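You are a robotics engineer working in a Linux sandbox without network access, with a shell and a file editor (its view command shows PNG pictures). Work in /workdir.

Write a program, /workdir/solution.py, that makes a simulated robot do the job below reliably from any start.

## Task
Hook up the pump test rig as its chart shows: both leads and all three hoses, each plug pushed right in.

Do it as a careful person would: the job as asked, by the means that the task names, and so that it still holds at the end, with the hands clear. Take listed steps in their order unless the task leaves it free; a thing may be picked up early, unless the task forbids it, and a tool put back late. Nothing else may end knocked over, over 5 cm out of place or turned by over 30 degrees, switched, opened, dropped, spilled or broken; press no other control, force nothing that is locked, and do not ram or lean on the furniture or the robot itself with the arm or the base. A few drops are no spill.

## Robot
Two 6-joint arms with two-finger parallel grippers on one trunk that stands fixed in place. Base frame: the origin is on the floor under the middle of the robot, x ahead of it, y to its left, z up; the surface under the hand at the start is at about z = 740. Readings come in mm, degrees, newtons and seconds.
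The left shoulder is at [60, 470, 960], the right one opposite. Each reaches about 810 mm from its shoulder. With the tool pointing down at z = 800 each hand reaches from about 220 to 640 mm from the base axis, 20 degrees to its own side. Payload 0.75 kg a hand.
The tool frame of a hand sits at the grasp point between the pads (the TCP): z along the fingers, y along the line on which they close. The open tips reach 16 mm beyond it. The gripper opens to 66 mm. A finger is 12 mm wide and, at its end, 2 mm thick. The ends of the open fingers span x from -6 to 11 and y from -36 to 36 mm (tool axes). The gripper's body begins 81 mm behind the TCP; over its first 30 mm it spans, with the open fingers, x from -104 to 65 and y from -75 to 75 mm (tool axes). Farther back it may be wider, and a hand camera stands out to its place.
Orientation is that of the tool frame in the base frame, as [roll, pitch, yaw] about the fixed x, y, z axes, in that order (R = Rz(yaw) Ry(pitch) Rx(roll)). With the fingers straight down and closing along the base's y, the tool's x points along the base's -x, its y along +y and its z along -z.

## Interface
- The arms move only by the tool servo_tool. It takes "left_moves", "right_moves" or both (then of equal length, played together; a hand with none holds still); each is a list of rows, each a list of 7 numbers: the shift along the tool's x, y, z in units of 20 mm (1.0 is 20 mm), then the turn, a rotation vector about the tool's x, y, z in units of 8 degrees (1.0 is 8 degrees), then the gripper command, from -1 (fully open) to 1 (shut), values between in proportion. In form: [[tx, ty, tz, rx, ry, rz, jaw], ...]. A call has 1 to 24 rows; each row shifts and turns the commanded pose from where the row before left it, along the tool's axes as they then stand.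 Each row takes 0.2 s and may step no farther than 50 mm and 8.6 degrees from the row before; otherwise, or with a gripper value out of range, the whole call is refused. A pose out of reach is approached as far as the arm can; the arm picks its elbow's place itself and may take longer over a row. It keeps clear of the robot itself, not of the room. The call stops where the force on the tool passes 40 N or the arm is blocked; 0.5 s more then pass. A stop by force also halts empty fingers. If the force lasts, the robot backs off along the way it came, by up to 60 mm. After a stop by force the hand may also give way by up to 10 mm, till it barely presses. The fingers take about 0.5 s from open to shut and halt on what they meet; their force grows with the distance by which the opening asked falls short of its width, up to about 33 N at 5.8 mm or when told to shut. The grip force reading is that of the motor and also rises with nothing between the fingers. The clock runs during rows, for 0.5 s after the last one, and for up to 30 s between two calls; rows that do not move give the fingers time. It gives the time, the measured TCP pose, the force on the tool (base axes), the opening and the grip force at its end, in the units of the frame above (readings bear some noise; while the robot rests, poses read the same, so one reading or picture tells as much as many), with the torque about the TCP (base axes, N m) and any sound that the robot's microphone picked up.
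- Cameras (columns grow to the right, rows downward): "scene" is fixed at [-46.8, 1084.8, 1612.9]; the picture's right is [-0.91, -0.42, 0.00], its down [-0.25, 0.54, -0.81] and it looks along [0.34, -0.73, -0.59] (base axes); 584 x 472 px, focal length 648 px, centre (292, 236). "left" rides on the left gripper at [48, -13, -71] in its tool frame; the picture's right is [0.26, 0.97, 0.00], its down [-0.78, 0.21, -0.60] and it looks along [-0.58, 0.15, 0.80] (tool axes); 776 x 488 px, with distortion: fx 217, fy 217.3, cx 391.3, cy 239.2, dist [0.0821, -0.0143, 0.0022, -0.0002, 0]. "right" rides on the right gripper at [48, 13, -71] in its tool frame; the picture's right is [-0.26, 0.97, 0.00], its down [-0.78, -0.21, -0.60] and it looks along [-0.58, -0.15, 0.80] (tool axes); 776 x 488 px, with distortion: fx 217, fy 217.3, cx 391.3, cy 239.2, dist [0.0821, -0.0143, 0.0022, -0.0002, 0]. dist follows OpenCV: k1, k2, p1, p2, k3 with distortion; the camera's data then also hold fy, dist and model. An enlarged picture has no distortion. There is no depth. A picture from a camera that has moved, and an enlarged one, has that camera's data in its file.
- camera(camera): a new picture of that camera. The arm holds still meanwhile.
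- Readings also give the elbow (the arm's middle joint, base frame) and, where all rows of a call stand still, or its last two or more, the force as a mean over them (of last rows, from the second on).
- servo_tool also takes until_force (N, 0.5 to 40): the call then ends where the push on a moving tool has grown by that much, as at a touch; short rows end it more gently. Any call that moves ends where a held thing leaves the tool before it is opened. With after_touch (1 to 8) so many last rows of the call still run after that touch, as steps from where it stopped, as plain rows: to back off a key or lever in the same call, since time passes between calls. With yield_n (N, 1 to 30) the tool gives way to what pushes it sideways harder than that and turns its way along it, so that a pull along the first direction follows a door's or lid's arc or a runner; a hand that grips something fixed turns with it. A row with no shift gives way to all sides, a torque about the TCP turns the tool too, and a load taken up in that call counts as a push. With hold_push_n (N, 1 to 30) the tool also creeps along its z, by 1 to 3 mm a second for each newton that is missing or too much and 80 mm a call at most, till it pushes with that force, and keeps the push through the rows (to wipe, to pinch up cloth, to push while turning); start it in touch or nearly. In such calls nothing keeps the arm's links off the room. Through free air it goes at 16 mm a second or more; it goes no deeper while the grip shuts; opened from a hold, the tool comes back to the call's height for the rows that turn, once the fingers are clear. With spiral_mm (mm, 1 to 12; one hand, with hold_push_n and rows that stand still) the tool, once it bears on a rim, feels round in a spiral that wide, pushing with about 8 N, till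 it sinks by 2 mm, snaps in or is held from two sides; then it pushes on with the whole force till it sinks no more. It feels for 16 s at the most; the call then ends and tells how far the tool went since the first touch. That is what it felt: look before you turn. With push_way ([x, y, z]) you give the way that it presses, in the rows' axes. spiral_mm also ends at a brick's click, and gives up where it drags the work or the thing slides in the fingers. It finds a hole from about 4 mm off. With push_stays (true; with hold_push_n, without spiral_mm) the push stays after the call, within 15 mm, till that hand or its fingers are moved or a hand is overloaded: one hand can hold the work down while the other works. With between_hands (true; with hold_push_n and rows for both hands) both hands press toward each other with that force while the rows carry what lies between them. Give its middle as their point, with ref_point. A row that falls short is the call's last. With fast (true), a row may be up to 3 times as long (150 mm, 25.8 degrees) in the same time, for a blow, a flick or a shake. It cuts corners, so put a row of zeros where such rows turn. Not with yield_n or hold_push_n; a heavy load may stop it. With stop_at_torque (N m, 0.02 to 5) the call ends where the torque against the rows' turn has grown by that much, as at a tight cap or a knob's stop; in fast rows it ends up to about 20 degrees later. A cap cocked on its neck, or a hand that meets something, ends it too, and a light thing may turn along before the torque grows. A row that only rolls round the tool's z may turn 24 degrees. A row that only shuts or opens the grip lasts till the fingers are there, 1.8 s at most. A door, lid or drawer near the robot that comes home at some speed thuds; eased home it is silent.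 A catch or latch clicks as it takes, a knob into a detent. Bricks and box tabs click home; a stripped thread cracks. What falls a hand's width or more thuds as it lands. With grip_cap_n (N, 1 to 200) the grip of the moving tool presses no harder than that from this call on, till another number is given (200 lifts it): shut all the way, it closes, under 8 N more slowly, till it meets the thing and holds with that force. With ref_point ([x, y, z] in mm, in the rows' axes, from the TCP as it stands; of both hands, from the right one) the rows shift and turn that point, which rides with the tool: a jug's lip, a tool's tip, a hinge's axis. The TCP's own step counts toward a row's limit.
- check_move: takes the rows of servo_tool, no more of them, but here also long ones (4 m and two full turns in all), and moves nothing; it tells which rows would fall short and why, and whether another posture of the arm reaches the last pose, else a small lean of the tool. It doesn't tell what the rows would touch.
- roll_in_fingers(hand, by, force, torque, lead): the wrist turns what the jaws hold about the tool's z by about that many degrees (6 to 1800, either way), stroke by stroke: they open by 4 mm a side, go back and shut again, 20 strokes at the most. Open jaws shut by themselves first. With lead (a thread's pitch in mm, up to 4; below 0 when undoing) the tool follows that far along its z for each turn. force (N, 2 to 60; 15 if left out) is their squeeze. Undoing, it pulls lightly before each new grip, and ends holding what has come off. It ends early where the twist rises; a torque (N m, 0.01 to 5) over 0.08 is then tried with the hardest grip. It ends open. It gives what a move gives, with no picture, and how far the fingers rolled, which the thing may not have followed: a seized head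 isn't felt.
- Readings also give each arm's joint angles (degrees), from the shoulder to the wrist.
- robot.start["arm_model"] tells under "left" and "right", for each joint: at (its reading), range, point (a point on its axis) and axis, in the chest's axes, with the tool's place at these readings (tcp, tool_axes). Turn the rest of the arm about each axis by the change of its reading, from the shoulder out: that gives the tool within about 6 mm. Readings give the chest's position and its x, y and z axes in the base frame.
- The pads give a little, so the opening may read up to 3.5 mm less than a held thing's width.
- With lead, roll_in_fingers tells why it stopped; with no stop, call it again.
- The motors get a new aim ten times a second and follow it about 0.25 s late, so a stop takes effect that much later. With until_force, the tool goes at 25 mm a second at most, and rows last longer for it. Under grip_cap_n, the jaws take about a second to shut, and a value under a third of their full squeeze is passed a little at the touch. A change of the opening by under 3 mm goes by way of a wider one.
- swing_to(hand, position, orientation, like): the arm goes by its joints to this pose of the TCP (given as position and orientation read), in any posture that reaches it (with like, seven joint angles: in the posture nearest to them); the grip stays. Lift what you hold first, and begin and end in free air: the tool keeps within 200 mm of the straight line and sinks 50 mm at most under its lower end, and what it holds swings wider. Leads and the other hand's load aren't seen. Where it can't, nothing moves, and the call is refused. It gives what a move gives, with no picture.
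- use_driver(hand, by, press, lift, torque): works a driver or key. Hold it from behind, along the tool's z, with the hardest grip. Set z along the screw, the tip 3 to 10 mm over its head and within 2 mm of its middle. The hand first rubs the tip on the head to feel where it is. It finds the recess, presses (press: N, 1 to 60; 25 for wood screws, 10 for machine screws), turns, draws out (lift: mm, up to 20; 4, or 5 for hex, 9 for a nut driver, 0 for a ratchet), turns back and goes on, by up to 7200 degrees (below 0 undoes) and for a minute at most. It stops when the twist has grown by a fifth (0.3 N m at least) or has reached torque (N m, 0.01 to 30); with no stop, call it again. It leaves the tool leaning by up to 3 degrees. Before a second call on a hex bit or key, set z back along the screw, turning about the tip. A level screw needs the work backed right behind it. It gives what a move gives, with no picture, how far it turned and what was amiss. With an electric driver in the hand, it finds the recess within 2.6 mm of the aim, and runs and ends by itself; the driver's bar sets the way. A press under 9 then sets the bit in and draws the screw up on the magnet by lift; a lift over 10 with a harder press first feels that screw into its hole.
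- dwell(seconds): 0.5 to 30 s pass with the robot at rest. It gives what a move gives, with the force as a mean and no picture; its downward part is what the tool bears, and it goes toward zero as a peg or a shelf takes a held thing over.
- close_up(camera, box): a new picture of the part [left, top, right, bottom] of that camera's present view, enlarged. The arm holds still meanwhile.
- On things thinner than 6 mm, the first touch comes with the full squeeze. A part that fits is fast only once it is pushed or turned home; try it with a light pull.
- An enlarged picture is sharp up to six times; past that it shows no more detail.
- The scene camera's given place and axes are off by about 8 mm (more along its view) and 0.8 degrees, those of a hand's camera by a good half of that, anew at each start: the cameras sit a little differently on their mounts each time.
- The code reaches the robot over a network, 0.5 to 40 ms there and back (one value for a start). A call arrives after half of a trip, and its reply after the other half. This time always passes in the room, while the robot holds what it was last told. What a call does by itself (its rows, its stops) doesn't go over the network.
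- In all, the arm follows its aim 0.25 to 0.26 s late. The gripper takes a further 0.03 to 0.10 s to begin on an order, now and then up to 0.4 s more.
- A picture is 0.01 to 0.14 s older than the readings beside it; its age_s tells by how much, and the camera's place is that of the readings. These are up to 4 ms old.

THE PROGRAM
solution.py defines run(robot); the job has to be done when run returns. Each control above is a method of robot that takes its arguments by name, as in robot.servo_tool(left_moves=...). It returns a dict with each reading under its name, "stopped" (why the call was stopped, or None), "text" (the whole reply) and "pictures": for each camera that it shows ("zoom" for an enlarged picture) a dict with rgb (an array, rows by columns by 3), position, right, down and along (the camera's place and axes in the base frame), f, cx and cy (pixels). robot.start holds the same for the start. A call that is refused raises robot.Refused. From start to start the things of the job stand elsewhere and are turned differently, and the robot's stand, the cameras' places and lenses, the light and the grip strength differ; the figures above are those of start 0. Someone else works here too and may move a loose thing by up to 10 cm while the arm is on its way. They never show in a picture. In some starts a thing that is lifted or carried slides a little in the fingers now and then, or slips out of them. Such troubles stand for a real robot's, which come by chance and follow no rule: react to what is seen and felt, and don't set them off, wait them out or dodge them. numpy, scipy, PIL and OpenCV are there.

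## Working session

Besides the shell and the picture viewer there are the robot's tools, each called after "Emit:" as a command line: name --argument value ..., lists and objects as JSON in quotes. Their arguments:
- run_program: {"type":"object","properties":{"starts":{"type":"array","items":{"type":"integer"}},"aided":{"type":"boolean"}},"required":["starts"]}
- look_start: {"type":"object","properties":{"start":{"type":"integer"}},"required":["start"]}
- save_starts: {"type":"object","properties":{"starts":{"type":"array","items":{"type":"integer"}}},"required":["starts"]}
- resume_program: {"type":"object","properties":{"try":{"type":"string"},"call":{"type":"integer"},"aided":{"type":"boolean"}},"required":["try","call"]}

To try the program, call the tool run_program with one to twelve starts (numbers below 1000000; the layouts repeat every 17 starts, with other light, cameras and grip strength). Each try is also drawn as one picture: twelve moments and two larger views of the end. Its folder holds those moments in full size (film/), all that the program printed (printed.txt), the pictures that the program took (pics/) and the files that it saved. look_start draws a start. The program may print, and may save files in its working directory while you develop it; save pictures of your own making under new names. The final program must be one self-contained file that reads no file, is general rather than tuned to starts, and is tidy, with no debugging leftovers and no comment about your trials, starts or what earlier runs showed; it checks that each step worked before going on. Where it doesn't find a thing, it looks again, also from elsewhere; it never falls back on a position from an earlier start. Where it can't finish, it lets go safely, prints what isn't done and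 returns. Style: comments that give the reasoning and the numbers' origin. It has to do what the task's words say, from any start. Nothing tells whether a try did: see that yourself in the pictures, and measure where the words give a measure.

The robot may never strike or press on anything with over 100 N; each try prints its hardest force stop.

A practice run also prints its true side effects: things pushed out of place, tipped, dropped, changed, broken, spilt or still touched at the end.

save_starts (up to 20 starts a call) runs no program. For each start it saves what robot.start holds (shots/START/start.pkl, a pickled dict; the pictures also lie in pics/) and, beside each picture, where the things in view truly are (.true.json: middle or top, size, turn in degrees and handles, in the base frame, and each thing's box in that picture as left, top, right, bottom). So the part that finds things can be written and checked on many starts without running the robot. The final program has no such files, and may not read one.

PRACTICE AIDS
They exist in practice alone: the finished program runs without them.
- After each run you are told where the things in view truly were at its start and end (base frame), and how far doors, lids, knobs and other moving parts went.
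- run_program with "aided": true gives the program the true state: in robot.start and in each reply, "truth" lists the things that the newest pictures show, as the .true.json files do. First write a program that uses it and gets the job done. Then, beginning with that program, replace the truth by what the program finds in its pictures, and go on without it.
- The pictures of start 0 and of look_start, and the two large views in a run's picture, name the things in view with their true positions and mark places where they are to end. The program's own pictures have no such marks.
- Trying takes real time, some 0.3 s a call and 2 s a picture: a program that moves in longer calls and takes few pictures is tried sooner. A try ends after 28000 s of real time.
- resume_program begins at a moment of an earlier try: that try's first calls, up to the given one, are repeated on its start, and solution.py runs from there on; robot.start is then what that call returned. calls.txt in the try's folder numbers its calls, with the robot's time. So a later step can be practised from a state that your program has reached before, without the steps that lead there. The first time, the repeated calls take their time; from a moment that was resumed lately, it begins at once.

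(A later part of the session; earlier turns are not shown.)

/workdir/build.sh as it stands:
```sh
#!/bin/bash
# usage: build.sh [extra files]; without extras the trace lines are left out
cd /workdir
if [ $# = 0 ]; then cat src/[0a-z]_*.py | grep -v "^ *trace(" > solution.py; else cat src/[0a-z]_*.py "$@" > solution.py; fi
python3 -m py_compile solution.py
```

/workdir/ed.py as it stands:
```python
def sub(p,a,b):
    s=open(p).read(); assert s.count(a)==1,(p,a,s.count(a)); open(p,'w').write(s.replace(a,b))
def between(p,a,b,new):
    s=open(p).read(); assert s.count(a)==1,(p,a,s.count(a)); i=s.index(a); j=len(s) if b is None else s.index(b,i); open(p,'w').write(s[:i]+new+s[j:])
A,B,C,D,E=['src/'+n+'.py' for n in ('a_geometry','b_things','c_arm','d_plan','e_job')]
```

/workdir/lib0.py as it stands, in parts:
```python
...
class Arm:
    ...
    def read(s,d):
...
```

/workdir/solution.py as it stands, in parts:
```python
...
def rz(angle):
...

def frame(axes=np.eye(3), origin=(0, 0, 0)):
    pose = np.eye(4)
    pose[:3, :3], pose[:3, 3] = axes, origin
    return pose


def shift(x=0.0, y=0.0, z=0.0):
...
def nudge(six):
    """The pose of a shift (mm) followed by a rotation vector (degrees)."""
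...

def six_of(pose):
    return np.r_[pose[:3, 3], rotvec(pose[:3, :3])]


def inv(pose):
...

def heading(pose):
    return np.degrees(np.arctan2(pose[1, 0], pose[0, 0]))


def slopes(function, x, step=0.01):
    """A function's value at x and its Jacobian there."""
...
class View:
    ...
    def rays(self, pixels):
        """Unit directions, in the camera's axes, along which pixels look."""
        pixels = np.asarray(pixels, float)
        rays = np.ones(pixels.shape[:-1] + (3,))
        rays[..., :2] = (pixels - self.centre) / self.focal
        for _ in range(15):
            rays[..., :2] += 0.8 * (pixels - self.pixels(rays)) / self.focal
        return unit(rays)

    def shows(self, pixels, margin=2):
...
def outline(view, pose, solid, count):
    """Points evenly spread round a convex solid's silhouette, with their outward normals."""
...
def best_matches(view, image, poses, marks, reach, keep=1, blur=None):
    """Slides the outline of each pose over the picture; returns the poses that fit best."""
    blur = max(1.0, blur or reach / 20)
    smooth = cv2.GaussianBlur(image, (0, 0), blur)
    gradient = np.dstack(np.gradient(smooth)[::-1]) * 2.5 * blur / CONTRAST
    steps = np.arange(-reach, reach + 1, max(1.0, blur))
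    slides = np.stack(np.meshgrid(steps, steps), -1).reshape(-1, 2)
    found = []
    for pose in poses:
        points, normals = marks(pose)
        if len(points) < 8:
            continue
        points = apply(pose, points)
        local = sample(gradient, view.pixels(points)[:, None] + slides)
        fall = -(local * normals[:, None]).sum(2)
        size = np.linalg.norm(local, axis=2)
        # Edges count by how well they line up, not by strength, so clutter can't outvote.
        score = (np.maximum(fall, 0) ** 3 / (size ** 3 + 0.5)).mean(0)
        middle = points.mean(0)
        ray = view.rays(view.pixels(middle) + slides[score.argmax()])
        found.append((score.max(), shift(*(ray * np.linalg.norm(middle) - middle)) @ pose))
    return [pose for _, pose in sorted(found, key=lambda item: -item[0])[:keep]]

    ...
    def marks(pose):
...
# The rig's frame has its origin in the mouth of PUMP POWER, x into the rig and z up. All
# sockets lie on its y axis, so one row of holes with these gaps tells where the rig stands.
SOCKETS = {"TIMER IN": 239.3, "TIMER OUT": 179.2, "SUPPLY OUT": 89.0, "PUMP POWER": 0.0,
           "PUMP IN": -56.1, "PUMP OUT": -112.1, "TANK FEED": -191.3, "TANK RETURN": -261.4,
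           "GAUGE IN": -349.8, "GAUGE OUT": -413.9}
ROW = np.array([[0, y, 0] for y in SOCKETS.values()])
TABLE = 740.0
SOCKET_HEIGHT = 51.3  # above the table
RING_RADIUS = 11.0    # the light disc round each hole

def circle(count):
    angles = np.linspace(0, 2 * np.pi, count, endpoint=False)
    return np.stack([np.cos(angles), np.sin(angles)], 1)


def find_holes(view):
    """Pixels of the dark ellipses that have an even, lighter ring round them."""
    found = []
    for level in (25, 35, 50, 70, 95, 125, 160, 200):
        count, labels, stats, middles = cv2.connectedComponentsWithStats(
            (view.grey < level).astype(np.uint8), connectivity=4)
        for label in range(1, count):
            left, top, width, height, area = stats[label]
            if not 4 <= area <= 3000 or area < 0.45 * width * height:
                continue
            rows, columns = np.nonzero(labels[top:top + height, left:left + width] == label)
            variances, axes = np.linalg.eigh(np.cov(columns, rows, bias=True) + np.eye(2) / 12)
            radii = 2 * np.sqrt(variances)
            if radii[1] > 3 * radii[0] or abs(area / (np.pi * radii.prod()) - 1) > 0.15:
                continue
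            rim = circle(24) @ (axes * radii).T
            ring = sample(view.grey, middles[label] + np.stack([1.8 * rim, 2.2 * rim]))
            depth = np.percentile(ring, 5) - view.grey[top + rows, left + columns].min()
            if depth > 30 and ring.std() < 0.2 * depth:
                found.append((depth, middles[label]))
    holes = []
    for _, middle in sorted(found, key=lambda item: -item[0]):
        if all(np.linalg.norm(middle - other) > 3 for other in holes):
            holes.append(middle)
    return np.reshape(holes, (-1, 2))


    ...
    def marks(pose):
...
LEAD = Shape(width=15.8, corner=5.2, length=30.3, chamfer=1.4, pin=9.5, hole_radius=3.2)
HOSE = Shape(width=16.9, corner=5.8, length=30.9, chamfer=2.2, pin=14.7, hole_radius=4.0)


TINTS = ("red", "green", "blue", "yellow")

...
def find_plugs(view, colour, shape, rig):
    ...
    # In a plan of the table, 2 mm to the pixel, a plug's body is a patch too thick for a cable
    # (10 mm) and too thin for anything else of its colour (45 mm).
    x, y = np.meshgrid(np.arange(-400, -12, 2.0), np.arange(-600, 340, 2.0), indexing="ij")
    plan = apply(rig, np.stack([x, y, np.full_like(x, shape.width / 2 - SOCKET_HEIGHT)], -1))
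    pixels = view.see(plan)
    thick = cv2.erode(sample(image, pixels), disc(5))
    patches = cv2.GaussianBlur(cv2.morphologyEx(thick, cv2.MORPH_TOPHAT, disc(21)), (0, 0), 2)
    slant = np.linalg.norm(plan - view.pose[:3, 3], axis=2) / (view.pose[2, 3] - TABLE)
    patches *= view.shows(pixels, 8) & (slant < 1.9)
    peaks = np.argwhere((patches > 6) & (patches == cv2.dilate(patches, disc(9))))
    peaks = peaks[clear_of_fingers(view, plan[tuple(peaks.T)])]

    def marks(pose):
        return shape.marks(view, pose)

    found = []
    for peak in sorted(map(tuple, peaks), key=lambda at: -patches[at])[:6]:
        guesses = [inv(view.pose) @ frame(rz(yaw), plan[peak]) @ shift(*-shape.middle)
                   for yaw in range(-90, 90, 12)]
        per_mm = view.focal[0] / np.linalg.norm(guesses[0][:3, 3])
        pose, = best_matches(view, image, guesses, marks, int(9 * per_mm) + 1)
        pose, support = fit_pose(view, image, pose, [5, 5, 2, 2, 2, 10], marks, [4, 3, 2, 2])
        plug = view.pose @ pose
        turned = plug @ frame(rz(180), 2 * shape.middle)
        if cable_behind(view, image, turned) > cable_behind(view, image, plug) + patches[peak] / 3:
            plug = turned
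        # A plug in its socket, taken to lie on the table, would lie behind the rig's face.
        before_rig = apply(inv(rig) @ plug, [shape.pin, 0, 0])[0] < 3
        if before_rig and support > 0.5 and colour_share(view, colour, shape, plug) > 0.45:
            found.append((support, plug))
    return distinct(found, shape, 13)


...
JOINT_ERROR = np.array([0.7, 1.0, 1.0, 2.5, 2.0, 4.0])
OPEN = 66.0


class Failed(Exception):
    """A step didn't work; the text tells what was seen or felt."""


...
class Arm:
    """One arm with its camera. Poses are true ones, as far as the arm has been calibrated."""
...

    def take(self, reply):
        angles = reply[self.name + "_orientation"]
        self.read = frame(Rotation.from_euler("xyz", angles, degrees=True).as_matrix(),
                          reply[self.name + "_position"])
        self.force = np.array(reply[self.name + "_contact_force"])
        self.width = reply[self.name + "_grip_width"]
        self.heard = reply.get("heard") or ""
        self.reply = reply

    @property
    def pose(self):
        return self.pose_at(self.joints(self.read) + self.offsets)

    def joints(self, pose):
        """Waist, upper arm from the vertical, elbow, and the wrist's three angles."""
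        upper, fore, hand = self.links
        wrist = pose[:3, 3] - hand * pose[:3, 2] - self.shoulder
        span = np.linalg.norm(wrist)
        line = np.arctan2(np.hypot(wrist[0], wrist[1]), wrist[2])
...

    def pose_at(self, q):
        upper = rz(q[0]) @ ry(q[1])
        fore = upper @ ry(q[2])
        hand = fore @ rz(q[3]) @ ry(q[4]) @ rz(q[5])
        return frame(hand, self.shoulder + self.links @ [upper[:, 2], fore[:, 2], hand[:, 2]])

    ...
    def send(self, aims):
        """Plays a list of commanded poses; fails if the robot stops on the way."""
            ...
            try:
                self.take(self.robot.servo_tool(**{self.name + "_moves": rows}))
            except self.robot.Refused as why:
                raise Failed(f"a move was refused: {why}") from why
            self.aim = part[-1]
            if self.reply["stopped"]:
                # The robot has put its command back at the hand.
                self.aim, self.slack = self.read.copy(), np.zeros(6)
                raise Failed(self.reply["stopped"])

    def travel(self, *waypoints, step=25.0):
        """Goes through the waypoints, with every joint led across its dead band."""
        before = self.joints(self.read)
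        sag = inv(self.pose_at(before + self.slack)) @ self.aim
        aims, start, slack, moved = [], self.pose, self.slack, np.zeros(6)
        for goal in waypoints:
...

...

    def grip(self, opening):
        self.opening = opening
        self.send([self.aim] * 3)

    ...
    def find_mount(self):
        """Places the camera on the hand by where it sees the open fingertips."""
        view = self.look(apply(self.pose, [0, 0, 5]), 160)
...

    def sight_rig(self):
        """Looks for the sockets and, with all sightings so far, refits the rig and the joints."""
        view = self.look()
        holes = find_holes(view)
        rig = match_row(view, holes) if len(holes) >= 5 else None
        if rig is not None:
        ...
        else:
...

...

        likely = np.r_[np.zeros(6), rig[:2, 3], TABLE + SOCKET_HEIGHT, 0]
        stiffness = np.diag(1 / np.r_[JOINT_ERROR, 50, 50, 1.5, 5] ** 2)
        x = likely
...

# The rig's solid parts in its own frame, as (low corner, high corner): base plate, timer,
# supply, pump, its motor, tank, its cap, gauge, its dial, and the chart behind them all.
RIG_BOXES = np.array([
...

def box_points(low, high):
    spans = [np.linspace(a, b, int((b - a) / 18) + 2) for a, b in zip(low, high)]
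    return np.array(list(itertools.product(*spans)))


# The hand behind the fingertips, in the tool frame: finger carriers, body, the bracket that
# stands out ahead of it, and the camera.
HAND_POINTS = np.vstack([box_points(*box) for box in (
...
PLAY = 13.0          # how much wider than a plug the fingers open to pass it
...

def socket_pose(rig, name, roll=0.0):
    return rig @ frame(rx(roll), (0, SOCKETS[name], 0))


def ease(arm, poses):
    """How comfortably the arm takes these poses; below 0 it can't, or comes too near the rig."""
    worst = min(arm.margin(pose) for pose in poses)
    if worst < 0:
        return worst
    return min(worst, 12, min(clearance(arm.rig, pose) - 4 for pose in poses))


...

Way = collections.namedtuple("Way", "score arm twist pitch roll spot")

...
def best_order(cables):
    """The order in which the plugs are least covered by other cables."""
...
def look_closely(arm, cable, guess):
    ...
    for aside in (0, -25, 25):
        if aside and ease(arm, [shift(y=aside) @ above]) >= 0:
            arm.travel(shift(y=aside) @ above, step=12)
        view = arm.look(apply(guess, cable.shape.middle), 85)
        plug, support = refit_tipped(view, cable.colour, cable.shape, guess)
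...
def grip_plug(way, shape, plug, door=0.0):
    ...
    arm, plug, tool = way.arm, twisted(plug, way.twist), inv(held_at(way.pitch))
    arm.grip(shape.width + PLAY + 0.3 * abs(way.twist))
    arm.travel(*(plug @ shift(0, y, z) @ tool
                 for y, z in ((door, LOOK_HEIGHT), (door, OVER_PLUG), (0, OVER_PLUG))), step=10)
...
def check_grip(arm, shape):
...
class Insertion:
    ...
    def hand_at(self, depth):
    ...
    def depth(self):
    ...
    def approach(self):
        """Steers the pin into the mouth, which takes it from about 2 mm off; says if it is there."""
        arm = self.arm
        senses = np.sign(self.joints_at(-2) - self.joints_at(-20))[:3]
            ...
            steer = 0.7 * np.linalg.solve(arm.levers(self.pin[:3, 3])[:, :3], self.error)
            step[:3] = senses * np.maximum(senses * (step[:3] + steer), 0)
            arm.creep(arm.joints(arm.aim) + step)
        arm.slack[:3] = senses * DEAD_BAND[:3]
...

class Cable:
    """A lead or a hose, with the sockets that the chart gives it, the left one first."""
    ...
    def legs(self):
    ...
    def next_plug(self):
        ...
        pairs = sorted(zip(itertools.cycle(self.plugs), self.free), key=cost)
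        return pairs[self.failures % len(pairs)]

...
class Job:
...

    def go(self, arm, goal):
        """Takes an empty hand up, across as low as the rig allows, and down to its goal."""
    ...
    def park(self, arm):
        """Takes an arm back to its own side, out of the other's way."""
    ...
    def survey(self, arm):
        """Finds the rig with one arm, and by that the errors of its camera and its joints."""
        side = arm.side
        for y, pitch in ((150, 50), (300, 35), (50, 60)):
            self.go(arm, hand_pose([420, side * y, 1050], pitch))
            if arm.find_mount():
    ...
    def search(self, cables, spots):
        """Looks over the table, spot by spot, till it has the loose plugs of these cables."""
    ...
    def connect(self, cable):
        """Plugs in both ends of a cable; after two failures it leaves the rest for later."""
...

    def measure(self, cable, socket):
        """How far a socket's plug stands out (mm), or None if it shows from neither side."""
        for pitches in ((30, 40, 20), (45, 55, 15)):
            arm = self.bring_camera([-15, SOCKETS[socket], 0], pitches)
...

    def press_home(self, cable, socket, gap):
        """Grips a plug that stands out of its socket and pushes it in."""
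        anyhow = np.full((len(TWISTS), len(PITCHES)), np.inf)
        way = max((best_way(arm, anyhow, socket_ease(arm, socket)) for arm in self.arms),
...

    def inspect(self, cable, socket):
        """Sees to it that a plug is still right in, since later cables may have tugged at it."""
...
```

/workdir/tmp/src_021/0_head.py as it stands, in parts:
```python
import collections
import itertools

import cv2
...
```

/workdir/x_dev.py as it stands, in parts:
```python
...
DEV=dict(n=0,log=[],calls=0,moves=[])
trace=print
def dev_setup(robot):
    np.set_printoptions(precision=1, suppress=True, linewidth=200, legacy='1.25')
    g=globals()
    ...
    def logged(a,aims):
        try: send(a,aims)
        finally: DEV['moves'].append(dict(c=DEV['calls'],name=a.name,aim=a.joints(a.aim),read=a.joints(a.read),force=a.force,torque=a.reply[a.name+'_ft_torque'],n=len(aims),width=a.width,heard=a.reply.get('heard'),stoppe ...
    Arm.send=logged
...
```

```bash
cd /workdir && python3 - <<'EOF'
from ed import *
open('src/0_head.py','w').write('''"""Hooks up the pump test rig: two leads and three hoses, ten plugs in all.

The arms' readings are some millimetres and degrees off, and a socket takes its pin from only
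2 mm off, so the hand cameras guide every step:

1. Each arm finds the row of sockets, and by it the errors of its own camera and joints.
2. The plugs are found by colour and outline. The cables are taken in the order in which they
   cover one another least.
3. Each plug is looked at from close above, gripped from behind, shown to the camera together
   with its socket, steered in and pushed till its latch snaps.
4. The gap between every plug and its socket is measured. What stands out or is missing is put
   right, and all are measured again.

Units are mm, degrees and newtons. A pose is a 4 x 4 matrix, in the base frame unless said.
"""
import collections
import itertools

import cv2
import numpy as np
from scipy.spatial.transform import Rotation

''')
sub(A,'''        points, normals = marks(pose)
        if len(points) < 8:
            continue
''','''        points, normals = marks(pose)
        if len(points) < 8:
            found.append((0, pose))
            continue
''')
sub(A,'''def frame(axes=np.eye(3), origin=(0, 0, 0)):
''','''def frame(axes=np.eye(3), origin=(0, 0, 0)):
    """The pose with these axes and this origin."""
''')
sub(A,'''def six_of(pose):
''','''def six_of(pose):
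    """The inverse of nudge."""
''')
sub(A,'''def heading(pose):
    return np.degrees(np.arctan2(pose[1, 0], pose[0, 0]))


''','')
sub(A,'''        for _ in range(15):
            rays''','''        for _ in range(15):  # undoes the distortion by damped iteration
            rays''')
sub(B,'''def circle(count):
''','''def circle(count):
    """Points evenly spread round the unit circle."""
''')
sub(B,'''# sockets lie on its y axis, so one row of holes with these gaps tells where the rig stands.
''','''# sockets lie on its y axis (their places are triangulated from pictures of the rig), so one row
# of holes with these gaps tells where the rig stands.
''')
sub(B,'TABLE = 740.0\n','TABLE = 740.0         # as the robot\'s description gives it\n')
sub(B,'''    for level in (25, 35, 50, 70, 95, 125, 160, 200):
''','''    for level in (25, 35, 50, 70, 95, 125, 160, 200):  # the faces run from black to white
''')
sub(B,'''hole_radius=4.0)


TINTS''','''hole_radius=4.0)
TINTS''')
sub(B,'''        turned = plug @ frame(rz(180), 2 * shape.middle)
''','''        turned = plug @ frame(rz(180), 2 * shape.middle)  # the outline fits either way round
''')
sub(B,'''    patches *= view.shows(pixels, 8) & (slant < 1.9)
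''','''    patches *= view.shows(pixels, 8) & (slant < 1.9)  # seen flatter, a plug is too few pixels
''')
sub(C,'''class Failed(Exception):''','''class Failed(Exception):''')
sub(C,'OPEN = 66.0\n','OPEN = 66.0  # the gripper\'s full opening\n')
sub(C,'''    def take(self, reply):
''','''    def take(self, reply):
        """Notes this arm's readings."""
''')
sub(C,'''        self.heard = reply.get("heard") or ""
        self.reply = reply
''','''        self.heard = reply.get("heard") or ""
''')
sub(C,'''                self.take(self.robot.servo_tool(**{self.name + "_moves": rows}))
''','''                reply = self.robot.servo_tool(**{self.name + "_moves": rows})
''')
sub(C,'''            self.aim = part[-1]
            if self.reply["stopped"]:''','''            self.take(reply)
            self.aim = part[-1]
            if reply["stopped"]:''')
sub(C,'raise Failed(self.reply["stopped"])','raise Failed(reply["stopped"])')
sub(C,'''    def pose(self):
''','''    def pose(self):
        """Where the tool truly is."""
''')
sub(C,'''    def pose_at(self, q):
''','''    def pose_at(self, q):
        """The inverse of joints."""
''')
sub(C,'''        sag = inv(self.pose_at(before + self.slack)) @ self.aim
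''','''        sag = inv(self.pose_at(before + self.slack)) @ self.aim  # the lead that bears the weight
''')
sub(C,'''    def grip(self, opening):
''','''    def grip(self, opening):
        """Sets the fingers and gives them the 0.6 s that they need."""
''')
sub(C,'''        """Places the camera on the hand by where it sees the open fingertips."""''','''        """Places the camera on the hand by where it sees the open fingertips; says if it could."""''')
sub(C,'''        """Looks for the sockets and, with all sightings so far, refits the rig and the joints."""''','''        """Looks for the sockets and, with all sightings so far, refits the rig and the joints.

        Returns how many sockets this picture showed.
        """''')
sub(C,'''        likely = np.r_[np.zeros(6), rig[:2, 3], TABLE + SOCKET_HEIGHT, 0]
''','''        # The unknowns: six joint offsets, the rig's place and its turn. A socket is sighted to
        # 0.7 mm; the falling scale lets a wrongly paired hole drop out.
        likely = np.r_[np.zeros(6), rig[:2, 3], TABLE + SOCKET_HEIGHT, 0]
''')
sub(D,'''# The rig's solid parts in its own frame, as (low corner, high corner): base plate, timer,
# supply, pump, its motor, tank, its cap, gauge, its dial, and the chart behind them all.''','''# The rig's solid parts in its own frame, measured in pictures, as (low corner, high corner): base
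# plate, timer, supply, pump, its motor, tank, its cap, gauge, its dial, and the chart behind.''')
sub(D,'''def box_points(low, high):
''','''def box_points(low, high):
    """Points that fill a box, at most 18 mm apart."""
''')
sub(D,'''# The hand behind the fingertips, in the tool frame: finger carriers, body, the bracket that
# stands out ahead of it, and the camera.''','''# The hand behind the fingertips, in the tool frame, after the robot's description: fingers, their
# carriers, the body, the bracket that stands out ahead of it, and the camera.''')
sub(D,'''def socket_pose(rig, name, roll=0.0):
''','''def socket_pose(rig, name, roll=0.0):
    """The pose of a plug that is right in this socket."""
''')
sub(D,'''    """How comfortably the arm takes these poses; below 0 it can't, or comes too near the rig."""
''','''    """How comfortably the arm takes these poses; below 0 it can't, or comes too near the rig.

    The hand's place is known to about 4 mm; more than 12 mm or degrees to spare gain nothing.
    """
''')
sub(D,'''Way = collections.namedtuple(''','''# How a plug is to be moved; spot is where to lay it down if it can't go straight to its socket.
Way = collections.namedtuple(''')
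sub(E,'''        if aside and ease(arm, [shift(y=aside) @ above]) >= 0:
            arm.travel(shift(y=aside) @ above, step=12)
''','''        if aside:
            if ease(arm, [shift(y=aside) @ above]) < 0:
                continue
            arm.travel(shift(y=aside) @ above, step=12)
''')
sub(E,'''    arm.grip(shape.width + PLAY + 0.3 * abs(way.twist))
''','''    arm.grip(shape.width + PLAY + 0.3 * abs(way.twist))  # a plug that lies askew is wider
''')
sub(E,'''        """Steers the pin into the mouth, which takes it from about 2 mm off; says if it is there."""
''','''        """Steers the pin to the mouth, which takes it from 2 mm off; says if it got there."""
''')
sub(E,'''            step[:3] = senses * np.maximum(senses * (step[:3] + steer), 0)
''','''            step[:3] = senses * np.maximum(senses * (step[:3] + steer), 0)  # no joint reverses
''')
between(E,'class Cable:','''    @property
    def free(self):''','''# The chart that stands behind the rig: each cable with its two sockets, the left one first.
CHART = (("red", LEAD, "TIMER IN", "SUPPLY OUT"),
         ("black", LEAD, "TIMER OUT", "PUMP POWER"),
         ("blue", HOSE, "PUMP IN", "TANK FEED"),
         ("yellow", HOSE, "PUMP OUT", "GAUGE IN"),
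         ("green", HOSE, "TANK RETURN", "GAUGE OUT"))

# Places on the table (rig frame) to look at, the likeliest row first; each view spans 200 mm.
SPOTS = np.array([(x, y) for x in (-125, -60, -240) for y in (200, 30, -140, -310)]
                 + [(-125, -450)], float)

# A latched plug can slide 2 mm; its gap is measured to 0.3 mm, so this much counts as right in.
HOME = 0.8


class Cable:
    """A lead or a hose, and what is known of its plugs."""

    def __init__(self, colour, shape, *sockets):
        self.colour, self.shape, self.sockets = colour, shape, sockets
        self.seated = set()  # the sockets that have their plug
        self.plugs = []      # where its loose plugs were last seen (rig frame), left to right
        self.duds = []       # sightings that a closer look didn't bear out
        self.failures = 0

''')
between(E,'''        return pairs[self.failures % len(pairs)]''','''    def go(self, arm, goal):''','''        return pairs[self.failures % len(pairs)]  # after a failure, the other end has its turn


class Job:
    """The whole hook-up. One arm works at a time while the other waits at its own side."""

    def __init__(self, robot):
        self.arms = [Arm(robot, "right"), Arm(robot, "left")]
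        self.active = None  # the arm that is over the table
        self.cables = [Cable(*row) for row in CHART]
        self.owners = {socket: cable for cable in self.cables for socket in cable.sockets}
        self.gaps = {}      # how far each socket's plug stood out at the last inspection

''')
sub(E,'''        side = arm.side
        for y, pitch in''','''        side = arm.side
        # Viewpoints over the table's near half, well above the rig; the later ones are spares.
        for y, pitch in''')
sub(E,'''    def press_home(self, cable, socket, gap):
        """Grips a plug that stands out of its socket and pushes it in."""
''','''    def press_home(self, socket):
        """Grips a plug that stands out of its socket and pushes it in."""
        cable, gap = self.owners[socket], self.gaps[socket]
''')
sub(E,'''    def measure(self, cable, socket):
        """How far a socket's plug stands out (mm), or None if it shows from neither side."""
''','''    def measure(self, socket):
        """How far a socket's plug stands out (mm), or None if two views don't show it there."""
        cable = self.owners[socket]
''')
between(E,'    def inspect(self, cable, socket):',None,'''    def inspect(self):
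        """Looks at every socket, touching nothing, since one cable may have tugged at another."""
        self.gaps = {}
        for socket in SOCKETS:
            gap = self.measure(socket)
            if gap is None:
                self.owners[socket].seated.discard(socket)
            else:
                self.owners[socket].seated.add(socket)
                self.gaps[socket] = gap

    def undone(self):
        """The sockets whose plugs haven't been seen right in."""
        return [socket for socket in SOCKETS if self.gaps.get(socket, np.inf) >= HOME]

    def work(self):
        """Finds everything, then plugs, presses and inspects till nothing is left to do."""
        for arm in self.arms:
            self.park(arm)
        for arm in self.arms:
            self.survey(arm)
        self.search(self.cables, SPOTS[:4])
        for _ in range(6):
            for cable in best_order([cable for cable in self.cables if cable.free]):
                self.connect(cable)
            for socket in self.undone():
                if socket in self.gaps:
                    with setbacks(f"at {socket}"):
                        self.press_home(socket)
            with setbacks("in the inspection"):
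                self.inspect()
            if not self.undone():
                break

    def clear_away(self):
        """Leaves both hands open and away from the rig."""
        if self.active is not None:
            self.active.grip(OPEN)
            self.park(self.active)


@contextlib.contextmanager
def setbacks(where):
    """Reports a step that fails and lets the job go on."""
    try:
        yield
    except Failed as why:
        print(f"Setback {where}: {why}")


def run(robot):
    job = Job(robot)
    with setbacks("that ends the work"):
        job.work()
    with setbacks("in clearing away"):
        job.clear_away()
    missing = [f"{job.owners[socket].colour} in {socket}" for socket in job.undone()]
    print("Not done: " + ", ".join(missing) if missing else "All ten plugs are seen right in.")
''')
sub('src/0_head.py','import collections\n','import collections\nimport contextlib\n')
sub('x_dev.py','''torque=a.reply[a.name+'_ft_torque'],n=len(aims),width=a.width,heard=a.reply.get('heard'),stopped=a.reply['stopped']))''','''n=len(aims),width=a.width,heard=a.heard))''')
sub('x_dev.py','trace=print\n','trace=print\ndef heading(pose): return np.degrees(np.arctan2(pose[1, 0], pose[0, 0]))\n')
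open('dv.py','a').write('\ndef heading(pose): return np.degrees(np.arctan2(pose[1, 0], pose[0, 0]))\n')
EOF
./build.sh && awk 'length>100{print FILENAME": "FNR": "length}' solution.py; wc -l solution.py; sed -n '/^# -* one plug/,$p' solution.py
```

```text
1460 solution.py
# ------------------------------------------------------------------------------ one plug

def look_closely(arm, cable, guess):
    """From above a plug, finds its exact pose; if a cable hides it, looks from either side."""
    above = arm.pose
    for aside in (0, -25, 25):
        if aside:
            if ease(arm, [shift(y=aside) @ above]) < 0:
                continue
            arm.travel(shift(y=aside) @ above, step=12)
        view = arm.look(apply(guess, cable.shape.middle), 85)
        plug, support = refit_tipped(view, cable.colour, cable.shape, guess)
        if support >= 0.5:
            return plug
    cable.duds.append(inv(arm.rig) @ guess)
    raise Failed("the plug doesn't show where it was seen")


def grip_plug(way, shape, plug, door=0.0):
    """From above a plug, comes down and grips it; returns its pose in the tool frame.

    With a door, the fingers come down that far to its left and cross just over it, so that they
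    push a cable that hangs above it aside instead of catching it between them.
    """
    arm, plug, tool = way.arm, twisted(plug, way.twist), inv(held_at(way.pitch))
    arm.grip(shape.width + PLAY + 0.3 * abs(way.twist))  # a plug that lies askew is wider
    arm.travel(*(plug @ shift(0, y, z) @ tool
                 for y, z in ((door, LOOK_HEIGHT), (door, OVER_PLUG), (0, OVER_PLUG))), step=10)
    for _ in range(5):  # each go adds the way that is left to the command, a few newtons at most
        arm.travel(plug @ tool, step=8)
        off = apply(inv(plug) @ arm.pose, PAD_POINT) + [GRIP_BACK, 0, 0]
        if np.all(np.abs(off) < [4, 3, 3]):
            arm.grip(0)
            check_grip(arm, shape)
            return held_at(way.pitch) @ shift(-off[0], 0, -off[2])
        if np.linalg.norm(arm.force) > 20:  # more than friction and a hanging cable explain
            break
    raise Failed("the fingers don't get down beside the plug")


def check_grip(arm, shape):
    # The pads give about 1 mm; a plug gripped by its corners is 2 mm wider, with a cable more.
    if not shape.width - 3 < arm.width < shape.width + 2:
        raise Failed(f"the fingers hold {arm.width:.1f} mm, which isn't one plug")


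def line_up(arm, cable, held, mouth, margin):
    """Shows plug and socket to the camera together; returns their poses as it sees them.

    Seen from one place, the two share the error of the hand's reading, so it cancels.
    """
    shape = cable.shape
    for _ in range(3):
        # Held low and toward the camera's side, the plug leaves the ring and a margin in view.
        eye, top = apply(inv(held), arm.mount[:3, 3]), shape.width / 2
        drop = margin + RING_RADIUS + top + STAND_OFF * (eye[2] - top) / eye[0]
        arm.travel(mouth @ shift(-STAND_OFF, 0.4 * eye[1], -max(0, drop)) @ inv(held), step=15)
        check_grip(arm, shape)
        before = held
        held, support = fit_held(arm.look(apply(arm.pose @ held, [-20, 0, 0]), 90),
                                 cable.colour, shape, held)
        if support < 0.45:
            raise Failed("the plug doesn't show clearly between the fingers")
        if ease(arm, [mouth @ inv(held)]) < -3 or apply(inv(held), PAD_POINT)[0] > -10:
            raise Failed("the plug has slid too far in the fingers")
        if np.abs(six_of(inv(before) @ held)).max() < 4:
            break
    seen, support = fit_socket(arm.look(mouth[:3, 3], 65), mouth, shape.hole_radius)
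    if support < 0.35:
        raise Failed("the socket doesn't show")
    return held, seen


class Insertion:
    """Feeds a held plug's pin into a socket. Depths are those of the pin's tip, in mm."""

    def __init__(self, arm, shape, held, mouth):
        self.arm, self.mouth, self.pin = arm, mouth, held @ shift(shape.pin)
        # A joint that reverses first crosses its dead band, up to 17 mm at the hand. So the pin
        # comes in on a line along which the waist, too, keeps turning one way.
        waist = np.sin(np.radians(arm.joints(mouth @ inv(self.pin))[0]))
        self.slant = -np.copysign(max(0, 0.4 - abs(waist)), waist)

    def hand_at(self, depth):
        return (shift(y=self.slant * min(0, depth + 2)) @ self.mouth @ shift(depth)
                @ inv(self.pin))

    def joints_at(self, depth):
        return self.arm.joints(self.hand_at(depth))

    @property
    def depth(self):
        return (inv(self.mouth) @ self.arm.pose @ self.pin)[0, 3]

    @property
    def error(self):
        """The way from the pin's tip to its line."""
        return ((self.hand_at(self.depth) - self.arm.pose) @ self.pin)[:3, 3]

    def approach(self):
        """Steers the pin to the mouth, which takes it from 2 mm off; says if it got there."""
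        arm = self.arm
        senses = np.sign(self.joints_at(-2) - self.joints_at(-20))[:3]
        arm.travel(self.hand_at(-24), self.hand_at(-11), step=4)
        for _ in range(14):
            depth, miss = self.depth, np.linalg.norm(self.error)
            if depth > 0 or (depth > -1.5 and miss > 2):
                break
            # The farther off the line for the way that is left, the shorter the step.
            ahead = np.clip(2 - 0.4 * depth - 1.2 * miss, 0.5, 2)
            step = self.joints_at(depth + ahead) - self.joints_at(depth)
            steer = 0.7 * np.linalg.solve(arm.levers(self.pin[:3, 3])[:, :3], self.error)
            step[:3] = senses * np.maximum(senses * (step[:3] + steer), 0)  # no joint reverses
            arm.creep(arm.joints(arm.aim) + step)
        arm.slack[:3] = senses * DEAD_BAND[:3]
        return np.linalg.norm(self.error) < 2

    def push(self, latched_at=np.inf):
        """Pushes till the plug goes no farther; says if it was heard to snap in.

        A plug that is in its latch already won't snap; it is known to be from a depth on.

        A command that simply lay deeper would press sideways nearly as hard as forward, and jam
        the plug. So all but 2 mm of its lead is turned into a pure force along the pin.
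        """
        arm = self.arm
        lead = arm.joints(arm.aim) - self.joints_at(self.depth)
        per_newton = np.degrees(self.mouth[:3, 0] @ arm.levers(self.pin[:3, 3])) / 1000 / STIFFNESS
        goal, snapped = self.depth, False
        for _ in range(20):
            before = self.depth
            goal = max(goal, before) + 2
            force = 1.5 * (goal - before - 2)
            # The latch takes 5 to 17 N. A pin that stalls in the first 3 mm is on the rim.
            if force > (10 if before < 3 else 13 if before > latched_at else 22):
                break
            arm.creep(self.joints_at(before + 2) + lead + force * per_newton)
            if snapped and self.depth < before + 0.6:
                break
            snapped |= "snap" in arm.heard
        arm.creep(self.joints_at(self.depth - 1) + lead)  # so the hand won't spring when it opens
        return snapped


def plug_in(arm, cable, held, mouth):
    """Puts a held plug home; after a miss it draws back and looks again from another place."""
    for margin in (4, 10, 0, 7):
        held, seen = line_up(arm, cable, held, mouth, margin)
        insertion = Insertion(arm, cable.shape, held, seen)
        if any(insertion.approach() for _ in range(3)) and insertion.push():
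            return
        arm.travel(insertion.hand_at(-8), step=5)
    raise Failed("the plug doesn't snap in")


def carry(arm, goal):
    """Takes the hand off the rig, over the plugs that are in, and to its goal."""
    back = min(0, -STAND_OFF - GRIP_BACK - apply(inv(arm.rig), arm.pose[:3, 3])[0])
    first = shift(back) @ arm.pose
    height = arm.rig[2, 3] + CARRY_HEIGHT + PAD_POINT[2]
    arm.travel(first, *(shift(z=height - pose[2, 3]) @ pose for pose in (first, goal)), goal,
               step=18)


def let_go(arm, shape):
    """Opens just enough to leave the plug without touching its neighbours, and draws off."""
    arm.grip(shape.width + PLAY)
    arm.travel(arm.pose @ shift(z=-35), step=12)
    arm.grip(OPEN)


# ------------------------------------------------------------------------------------ job

# The chart that stands behind the rig: each cable with its two sockets, the left one first.
CHART = (("red", LEAD, "TIMER IN", "SUPPLY OUT"),
         ("black", LEAD, "TIMER OUT", "PUMP POWER"),
         ("blue", HOSE, "PUMP IN", "TANK FEED"),
         ("yellow", HOSE, "PUMP OUT", "GAUGE IN"),
         ("green", HOSE, "TANK RETURN", "GAUGE OUT"))

# Places on the table (rig frame) to look at, the likeliest row first; each view spans 200 mm.
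SPOTS = np.array([(x, y) for x in (-125, -60, -240) for y in (200, 30, -140, -310)]
                 + [(-125, -450)], float)

# A latched plug can slide 2 mm; its gap is measured to 0.3 mm, so this much counts as right in.
HOME = 0.8


class Cable:
    """A lead or a hose, and what is known of its plugs."""

    def __init__(self, colour, shape, *sockets):
        self.colour, self.shape, self.sockets = colour, shape, sockets
        self.seated = set()  # the sockets that have their plug
        self.plugs = []      # where its loose plugs were last seen (rig frame), left to right
        self.duds = []       # sightings that a closer look didn't bear out
        self.failures = 0

    @property
    def free(self):
        return [socket for socket in self.sockets if socket not in self.seated]

    def legs(self):
        return [leg(self, socket) for socket in self.sockets if socket in self.seated]

    def courses(self):
        """Roughly where it runs now."""
        return self.legs() + [straight_course(plug) for plug in self.plugs]

    def next_plug(self):
        """The plug to take next and its socket; left goes to left, so the U isn't twisted."""
        def cost(pair):
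            plug, socket = pair
            return abs(plug[1, 3] - SOCKETS[socket]) / 150 + sum(
                crowding(leg(self, socket), other) for other in self.plugs if other is not plug)

        pairs = sorted(zip(itertools.cycle(self.plugs), self.free), key=cost)
        return pairs[self.failures % len(pairs)]  # after a failure, the other end has its turn


class Job:
    """The whole hook-up. One arm works at a time while the other waits at its own side."""

    def __init__(self, robot):
        self.arms = [Arm(robot, "right"), Arm(robot, "left")]
        self.active = None  # the arm that is over the table
        self.cables = [Cable(*row) for row in CHART]
        self.owners = {socket: cable for cable in self.cables for socket in cable.sockets}
        self.gaps = {}      # how far each socket's plug stood out at the last inspection

    def go(self, arm, goal):
        """Takes an empty hand up, across as low as the rig allows, and down to its goal."""
        if self.active not in (None, arm):
            self.park(self.active)
        self.active = arm
        for height in np.arange(TABLE + 130, 1000, 25):
            start, end = (shift(z=max(0, height - pose[2, 3])) @ pose for pose in (arm.pose, goal))
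            if arm.rig is None or all(clearance(arm.rig, pose) > 15
                                      for pose in arm.path(start, end, 25)):
                break
        arm.travel(start, end, goal)

    def park(self, arm):
        """Takes an arm back to its own side, out of the other's way."""
        self.go(arm, hand_pose([250, 440 * arm.side, 1010], 15))
        self.active = None

    def bring_camera(self, spot, pitches):
        """Shows a spot (rig frame) to a hand's camera and returns that arm, or None."""
        options = [(rank + 1.5 * (arm is not self.active), arm,
                    view_pose(apply(arm.rig, spot), pitch))
                   for arm in self.arms for rank, pitch in enumerate(pitches)]
        for _, arm, pose in sorted(options, key=lambda option: option[0]):
            if ease(arm, [pose]) > 5:
                self.go(arm, pose)
                return arm
        return None

    def survey(self, arm):
        """Finds the rig with one arm, and by that the errors of its camera and its joints."""
        side = arm.side
        # Viewpoints over the table's near half, well above the rig; the later ones are spares.
        for y, pitch in ((150, 50), (300, 35), (50, 60)):
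            self.go(arm, hand_pose([420, side * y, 1050], pitch))
            if arm.find_mount():
                break
        good = 0
        for x, y, pitch, yaw in ((400, 40, 45, 0), (410, 260, 35, -20), (380, 150, 55, 0),
                                 (360, 0, 35, 0), (380, 330, 45, -30), (330, 120, 30, -10)):
            self.go(arm, hand_pose([x, side * y, 950], pitch, side * yaw))
            good += arm.sight_rig() >= 5
            if good == 2:
                break
        if arm.rig is None:
            raise Failed("the rig's sockets were not found")
        # Two more looks from close by, at the two ends of this arm's part of the rig.
        x, y = arm.rig[:2, 3]
        far_end, pitch = (200, 15) if side > 0 else (-380, 30)
        for pose in (hand_pose([x - 90, y + far_end, 860], pitch),
                     hand_pose([x - 90, side * 30, 850], 45)):
            self.go(arm, pose)
            arm.sight_rig()

    def search(self, cables, spots):
        """Looks over the table, spot by spot, till it has the loose plugs of these cables."""
        found = {cable: [] for cable in cables}
        for x, y in spots:
            arm = self.bring_camera([x, y, 8 - SOCKET_HEIGHT], (0, 10, 20, 30))
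            if arm is None:
                continue
            view = arm.look()
            for cable in cables:
                for support, plug in find_plugs(view, cable.colour, cable.shape, arm.rig):
                    # Of two equally clear sightings, the nearer one is the more exact.
                    worth = support - np.linalg.norm((plug - view.pose)[:3, 3]) / 2000
                    plug = inv(arm.rig) @ plug
                    worth -= 0.15 * sum(np.linalg.norm((plug - dud)[:3, 3]) < 15
                                        for dud in cable.duds)
                    found[cable].append((worth, plug))
                found[cable] = distinct(found[cable], cable.shape, 22)[:len(cable.free)]
            if all(sum(worth > 0.6 for worth, _ in found[cable]) == len(cable.free)
                   for cable in cables):
                break
        for cable in cables:
            cable.plugs = sorted((plug for _, plug in found[cable]), key=lambda plug: -plug[1, 3])

    def come_over(self, cable, plug, socket):
        """Brings a hand over a plug; returns the way chosen and the plug's pose (rig frame)."""
        courses = [course for other in self.cables if other is not cable
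                   for course in other.courses()]
        for _ in range(2):  # a plug that proves to lie otherwise may need another way
            way = plan(self.arms, plug, socket, courses)
            if way.score == -np.inf:
                raise Failed("no arm reaches the plug")
            arm, tool = way.arm, inv(held_at(way.pitch))
            guess = levelled(arm.rig @ plug)
            self.go(arm, shift(z=LOOK_HEIGHT) @ twisted(guess, way.twist) @ tool)
            seen = look_closely(arm, cable, guess)
            plug = inv(arm.rig) @ seen
            if seen[:3, 0] @ guess[:3, 0] > np.cos(np.radians(9)):
                break
        return way, plug

    def move(self, cable, plug, socket):
        """Takes a plug (rig frame) to its socket, or to a spot where it can be gripped anew."""
        way, seen = self.come_over(cable, plug, socket)
        door = side_door(way, seen, [course for other in self.cables for course in other.legs()])
        arm, tool = way.arm, inv(held_at(way.pitch))
        try:
            held = grip_plug(way, cable.shape, arm.rig @ seen, door)
            grasp = arm.pose @ shift(y=door)
            arm.travel(shift(z=OVER_PLUG - 4) @ arm.pose, shift(z=OVER_PLUG) @ grasp, step=12)
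            cable.plugs = [other for other in cable.plugs if other is not plug]
            if way.spot is not None:
                cable.plugs.append(way.spot)
                carry(arm, shift(z=3) @ arm.rig @ way.spot @ tool)
                return
            try:
                mouth = socket_pose(arm.rig, socket, way.roll)
                carry(arm, shift(z=CARRY_HEIGHT) @ mouth @ shift(-STAND_OFF) @ inv(held))
                plug_in(arm, cable, held, mouth)
                cable.seated.add(socket)
            except Failed:
                cable.plugs.append(plug)
                arm.grip(0)
                if arm.width > cable.shape.width - 3:  # still held: lay it back, don't drop it
                    carry(arm, shift(z=2) @ grasp)
                raise
        finally:
            let_go(arm, cable.shape)

    def connect(self, cable):
        """Plugs in both ends of a cable; after two failures it leaves the rest for later."""
        allowed = cable.failures + 2
        for _ in range(6):
            if not cable.free or cable.failures == allowed:
                break
            try:
                # A plug is looked for afresh each time: its cable or someone may have moved it.
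                near = np.mean([plug[:2, 3] - [15, 0] for plug in cable.plugs]
                               or [[-120, SOCKETS[cable.free[0]]]], 0)
                self.search([cable], [near] + sorted(SPOTS, key=lambda at: np.hypot(*(at - near))))
                if not cable.plugs:
                    raise Failed("no loose plug was found")
                self.move(cable, *cable.next_plug())
            except Failed as why:
                print(f"Setback with the {cable.colour} cable: {why}")
                cable.failures += 1

    def measure(self, socket):
        """How far a socket's plug stands out (mm), or None if two views don't show it there."""
        cable = self.owners[socket]
        for pitches in ((30, 40, 20), (45, 55, 15)):
            arm = self.bring_camera([-15, SOCKETS[socket], 0], pitches)
            if arm is not None:
                mouth = socket_pose(arm.rig, socket)
                view = arm.look(apply(mouth, [-15, 0, 0]), 65)
                gap = fit_seated(view, cable.colour, cable.shape, mouth)
                if gap is not None:
                    return gap
        return None

    def press_home(self, socket):
        """Grips a plug that stands out of its socket and pushes it in."""
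        cable, gap = self.owners[socket], self.gaps[socket]
        anyhow = np.full((len(TWISTS), len(PITCHES)), np.inf)
        way = max((best_way(arm, anyhow, socket_ease(arm, socket)) for arm in self.arms),
                  key=lambda way: way.score)
        arm, plug = way.arm, socket_pose(way.arm.rig, socket, way.roll) @ shift(-gap)
        self.go(arm, plug @ shift(z=LOOK_HEIGHT) @ inv(held_at(way.pitch)))
        try:
            held = grip_plug(way, cable.shape, look_closely(arm, cable, plug) @ frame(rx(way.roll)))
            insertion = Insertion(arm, cable.shape, held, arm.pose @ held @ shift(gap))
            insertion.push(latched_at=cable.shape.pin - 1)
        finally:
            let_go(arm, cable.shape)

    def inspect(self):
        """Looks at every socket, touching nothing, since one cable may have tugged at another."""
        self.gaps = {}
        for socket in SOCKETS:
            gap = self.measure(socket)
            if gap is None:
                self.owners[socket].seated.discard(socket)
            else:
                self.owners[socket].seated.add(socket)
                self.gaps[socket] = gap

    def undone(self):
        """The sockets whose plugs haven't been seen right in."""
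        return [socket for socket in SOCKETS if self.gaps.get(socket, np.inf) >= HOME]

    def work(self):
        """Finds everything, then plugs, presses and inspects till nothing is left to do."""
        for arm in self.arms:
            self.park(arm)
        for arm in self.arms:
            self.survey(arm)
        self.search(self.cables, SPOTS[:4])
        for _ in range(6):
            for cable in best_order([cable for cable in self.cables if cable.free]):
                self.connect(cable)
            for socket in self.undone():
                if socket in self.gaps:
                    with setbacks(f"at {socket}"):
                        self.press_home(socket)
            with setbacks("in the inspection"):
                self.inspect()
            if not self.undone():
                break

    def clear_away(self):
        """Leaves both hands open and away from the rig."""
        if self.active is not None:
            self.active.grip(OPEN)
            self.park(self.active)


@contextlib.contextmanager
def setbacks(where):
    """Reports a step that fails and lets the job go on."""
    try:
        yield
    except Failed as why:
        print(f"Setback {where}: {why}")


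def run(robot):
    job = Job(robot)
    with setbacks("that ends the work"):
        job.work()
    with setbacks("in clearing away"):
        job.clear_away()
    missing = [f"{job.owners[socket].colour} in {socket}" for socket in job.undone()]
    print("Not done: " + ", ".join(missing) if missing else "All ten plugs are seen right in.")
```

```bash
cd /workdir && python3 - <<'EOF'
from ed import *
sub(E,'''        A plug that is in its latch already won't snap; it is known to be from a depth on.

        A command that simply lay deeper would press sideways nearly as hard as forward, and jam
        the plug. So all but 2 mm of its lead is turned into a pure force along the pin.
''','''        A command that simply lay deeper would press sideways nearly as hard as forward, and jam
        the plug. So all but 2 mm of its lead is turned into a pure force along the pin.
        A plug that is latched already won't snap; past the depth latched_at it is pushed lightly.
''')
sub(E,'''def check_grip(arm, shape):
''','''def check_grip(arm, shape):
    """Fails unless the fingers' opening fits one plug."""
''')
sub(E,'''    def hand_at(self, depth):
''','''    def hand_at(self, depth):
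        """The tool's pose that has the pin on its line, at this depth."""
''')
sub(E,'''    def legs(self):
''','''    def legs(self):
        """The courses of its halves that hang from sockets."""
''')
sub(E,'''        self.search(self.cables, SPOTS[:4])
        for _ in range(6):
''','''        self.search(self.cables, SPOTS[:4])
        for _ in range(6):  # the first round plugs in; the others mend what it has left
''')
EOF
./build.sh && awk 'length>100{print FILENAME": "FNR": "length}' solution.py; grep -n "trace\|open(\|pickle\|truth" solution.py; python3 - <<'EOF'
import ast,re
s=open('/workdir/solution.py').read(); t=ast.parse(s)
names=[n.name for n in ast.walk(t) if isinstance(n,(ast.FunctionDef,ast.ClassDef))]+[x.id for n in t.body if isinstance(n,ast.Assign) for x in n.targets if isinstance(x,ast.Name)]
print([n for n in names if len(re.findall(r'\b'+n+r'\b',s))<2])
import builtins,symtable
g=set(dir(builtins))|set(names)|{'np','cv2','itertools','collections','contextlib','Rotation'}
def walk(st):
    for sym in st.get_symbols():
        if sym.is_global() and sym.is_referenced() and sym.get_name() not in g: print('undefined',sym.get_name(),st.get_name())
    for c in st.get_children(): walk(c)
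walk(symtable.symtable(s,'s','exec'))
EOF
cp -r src tmp/src_024
```

```text
[]
undefined y top
undefined box top
undefined x top
```

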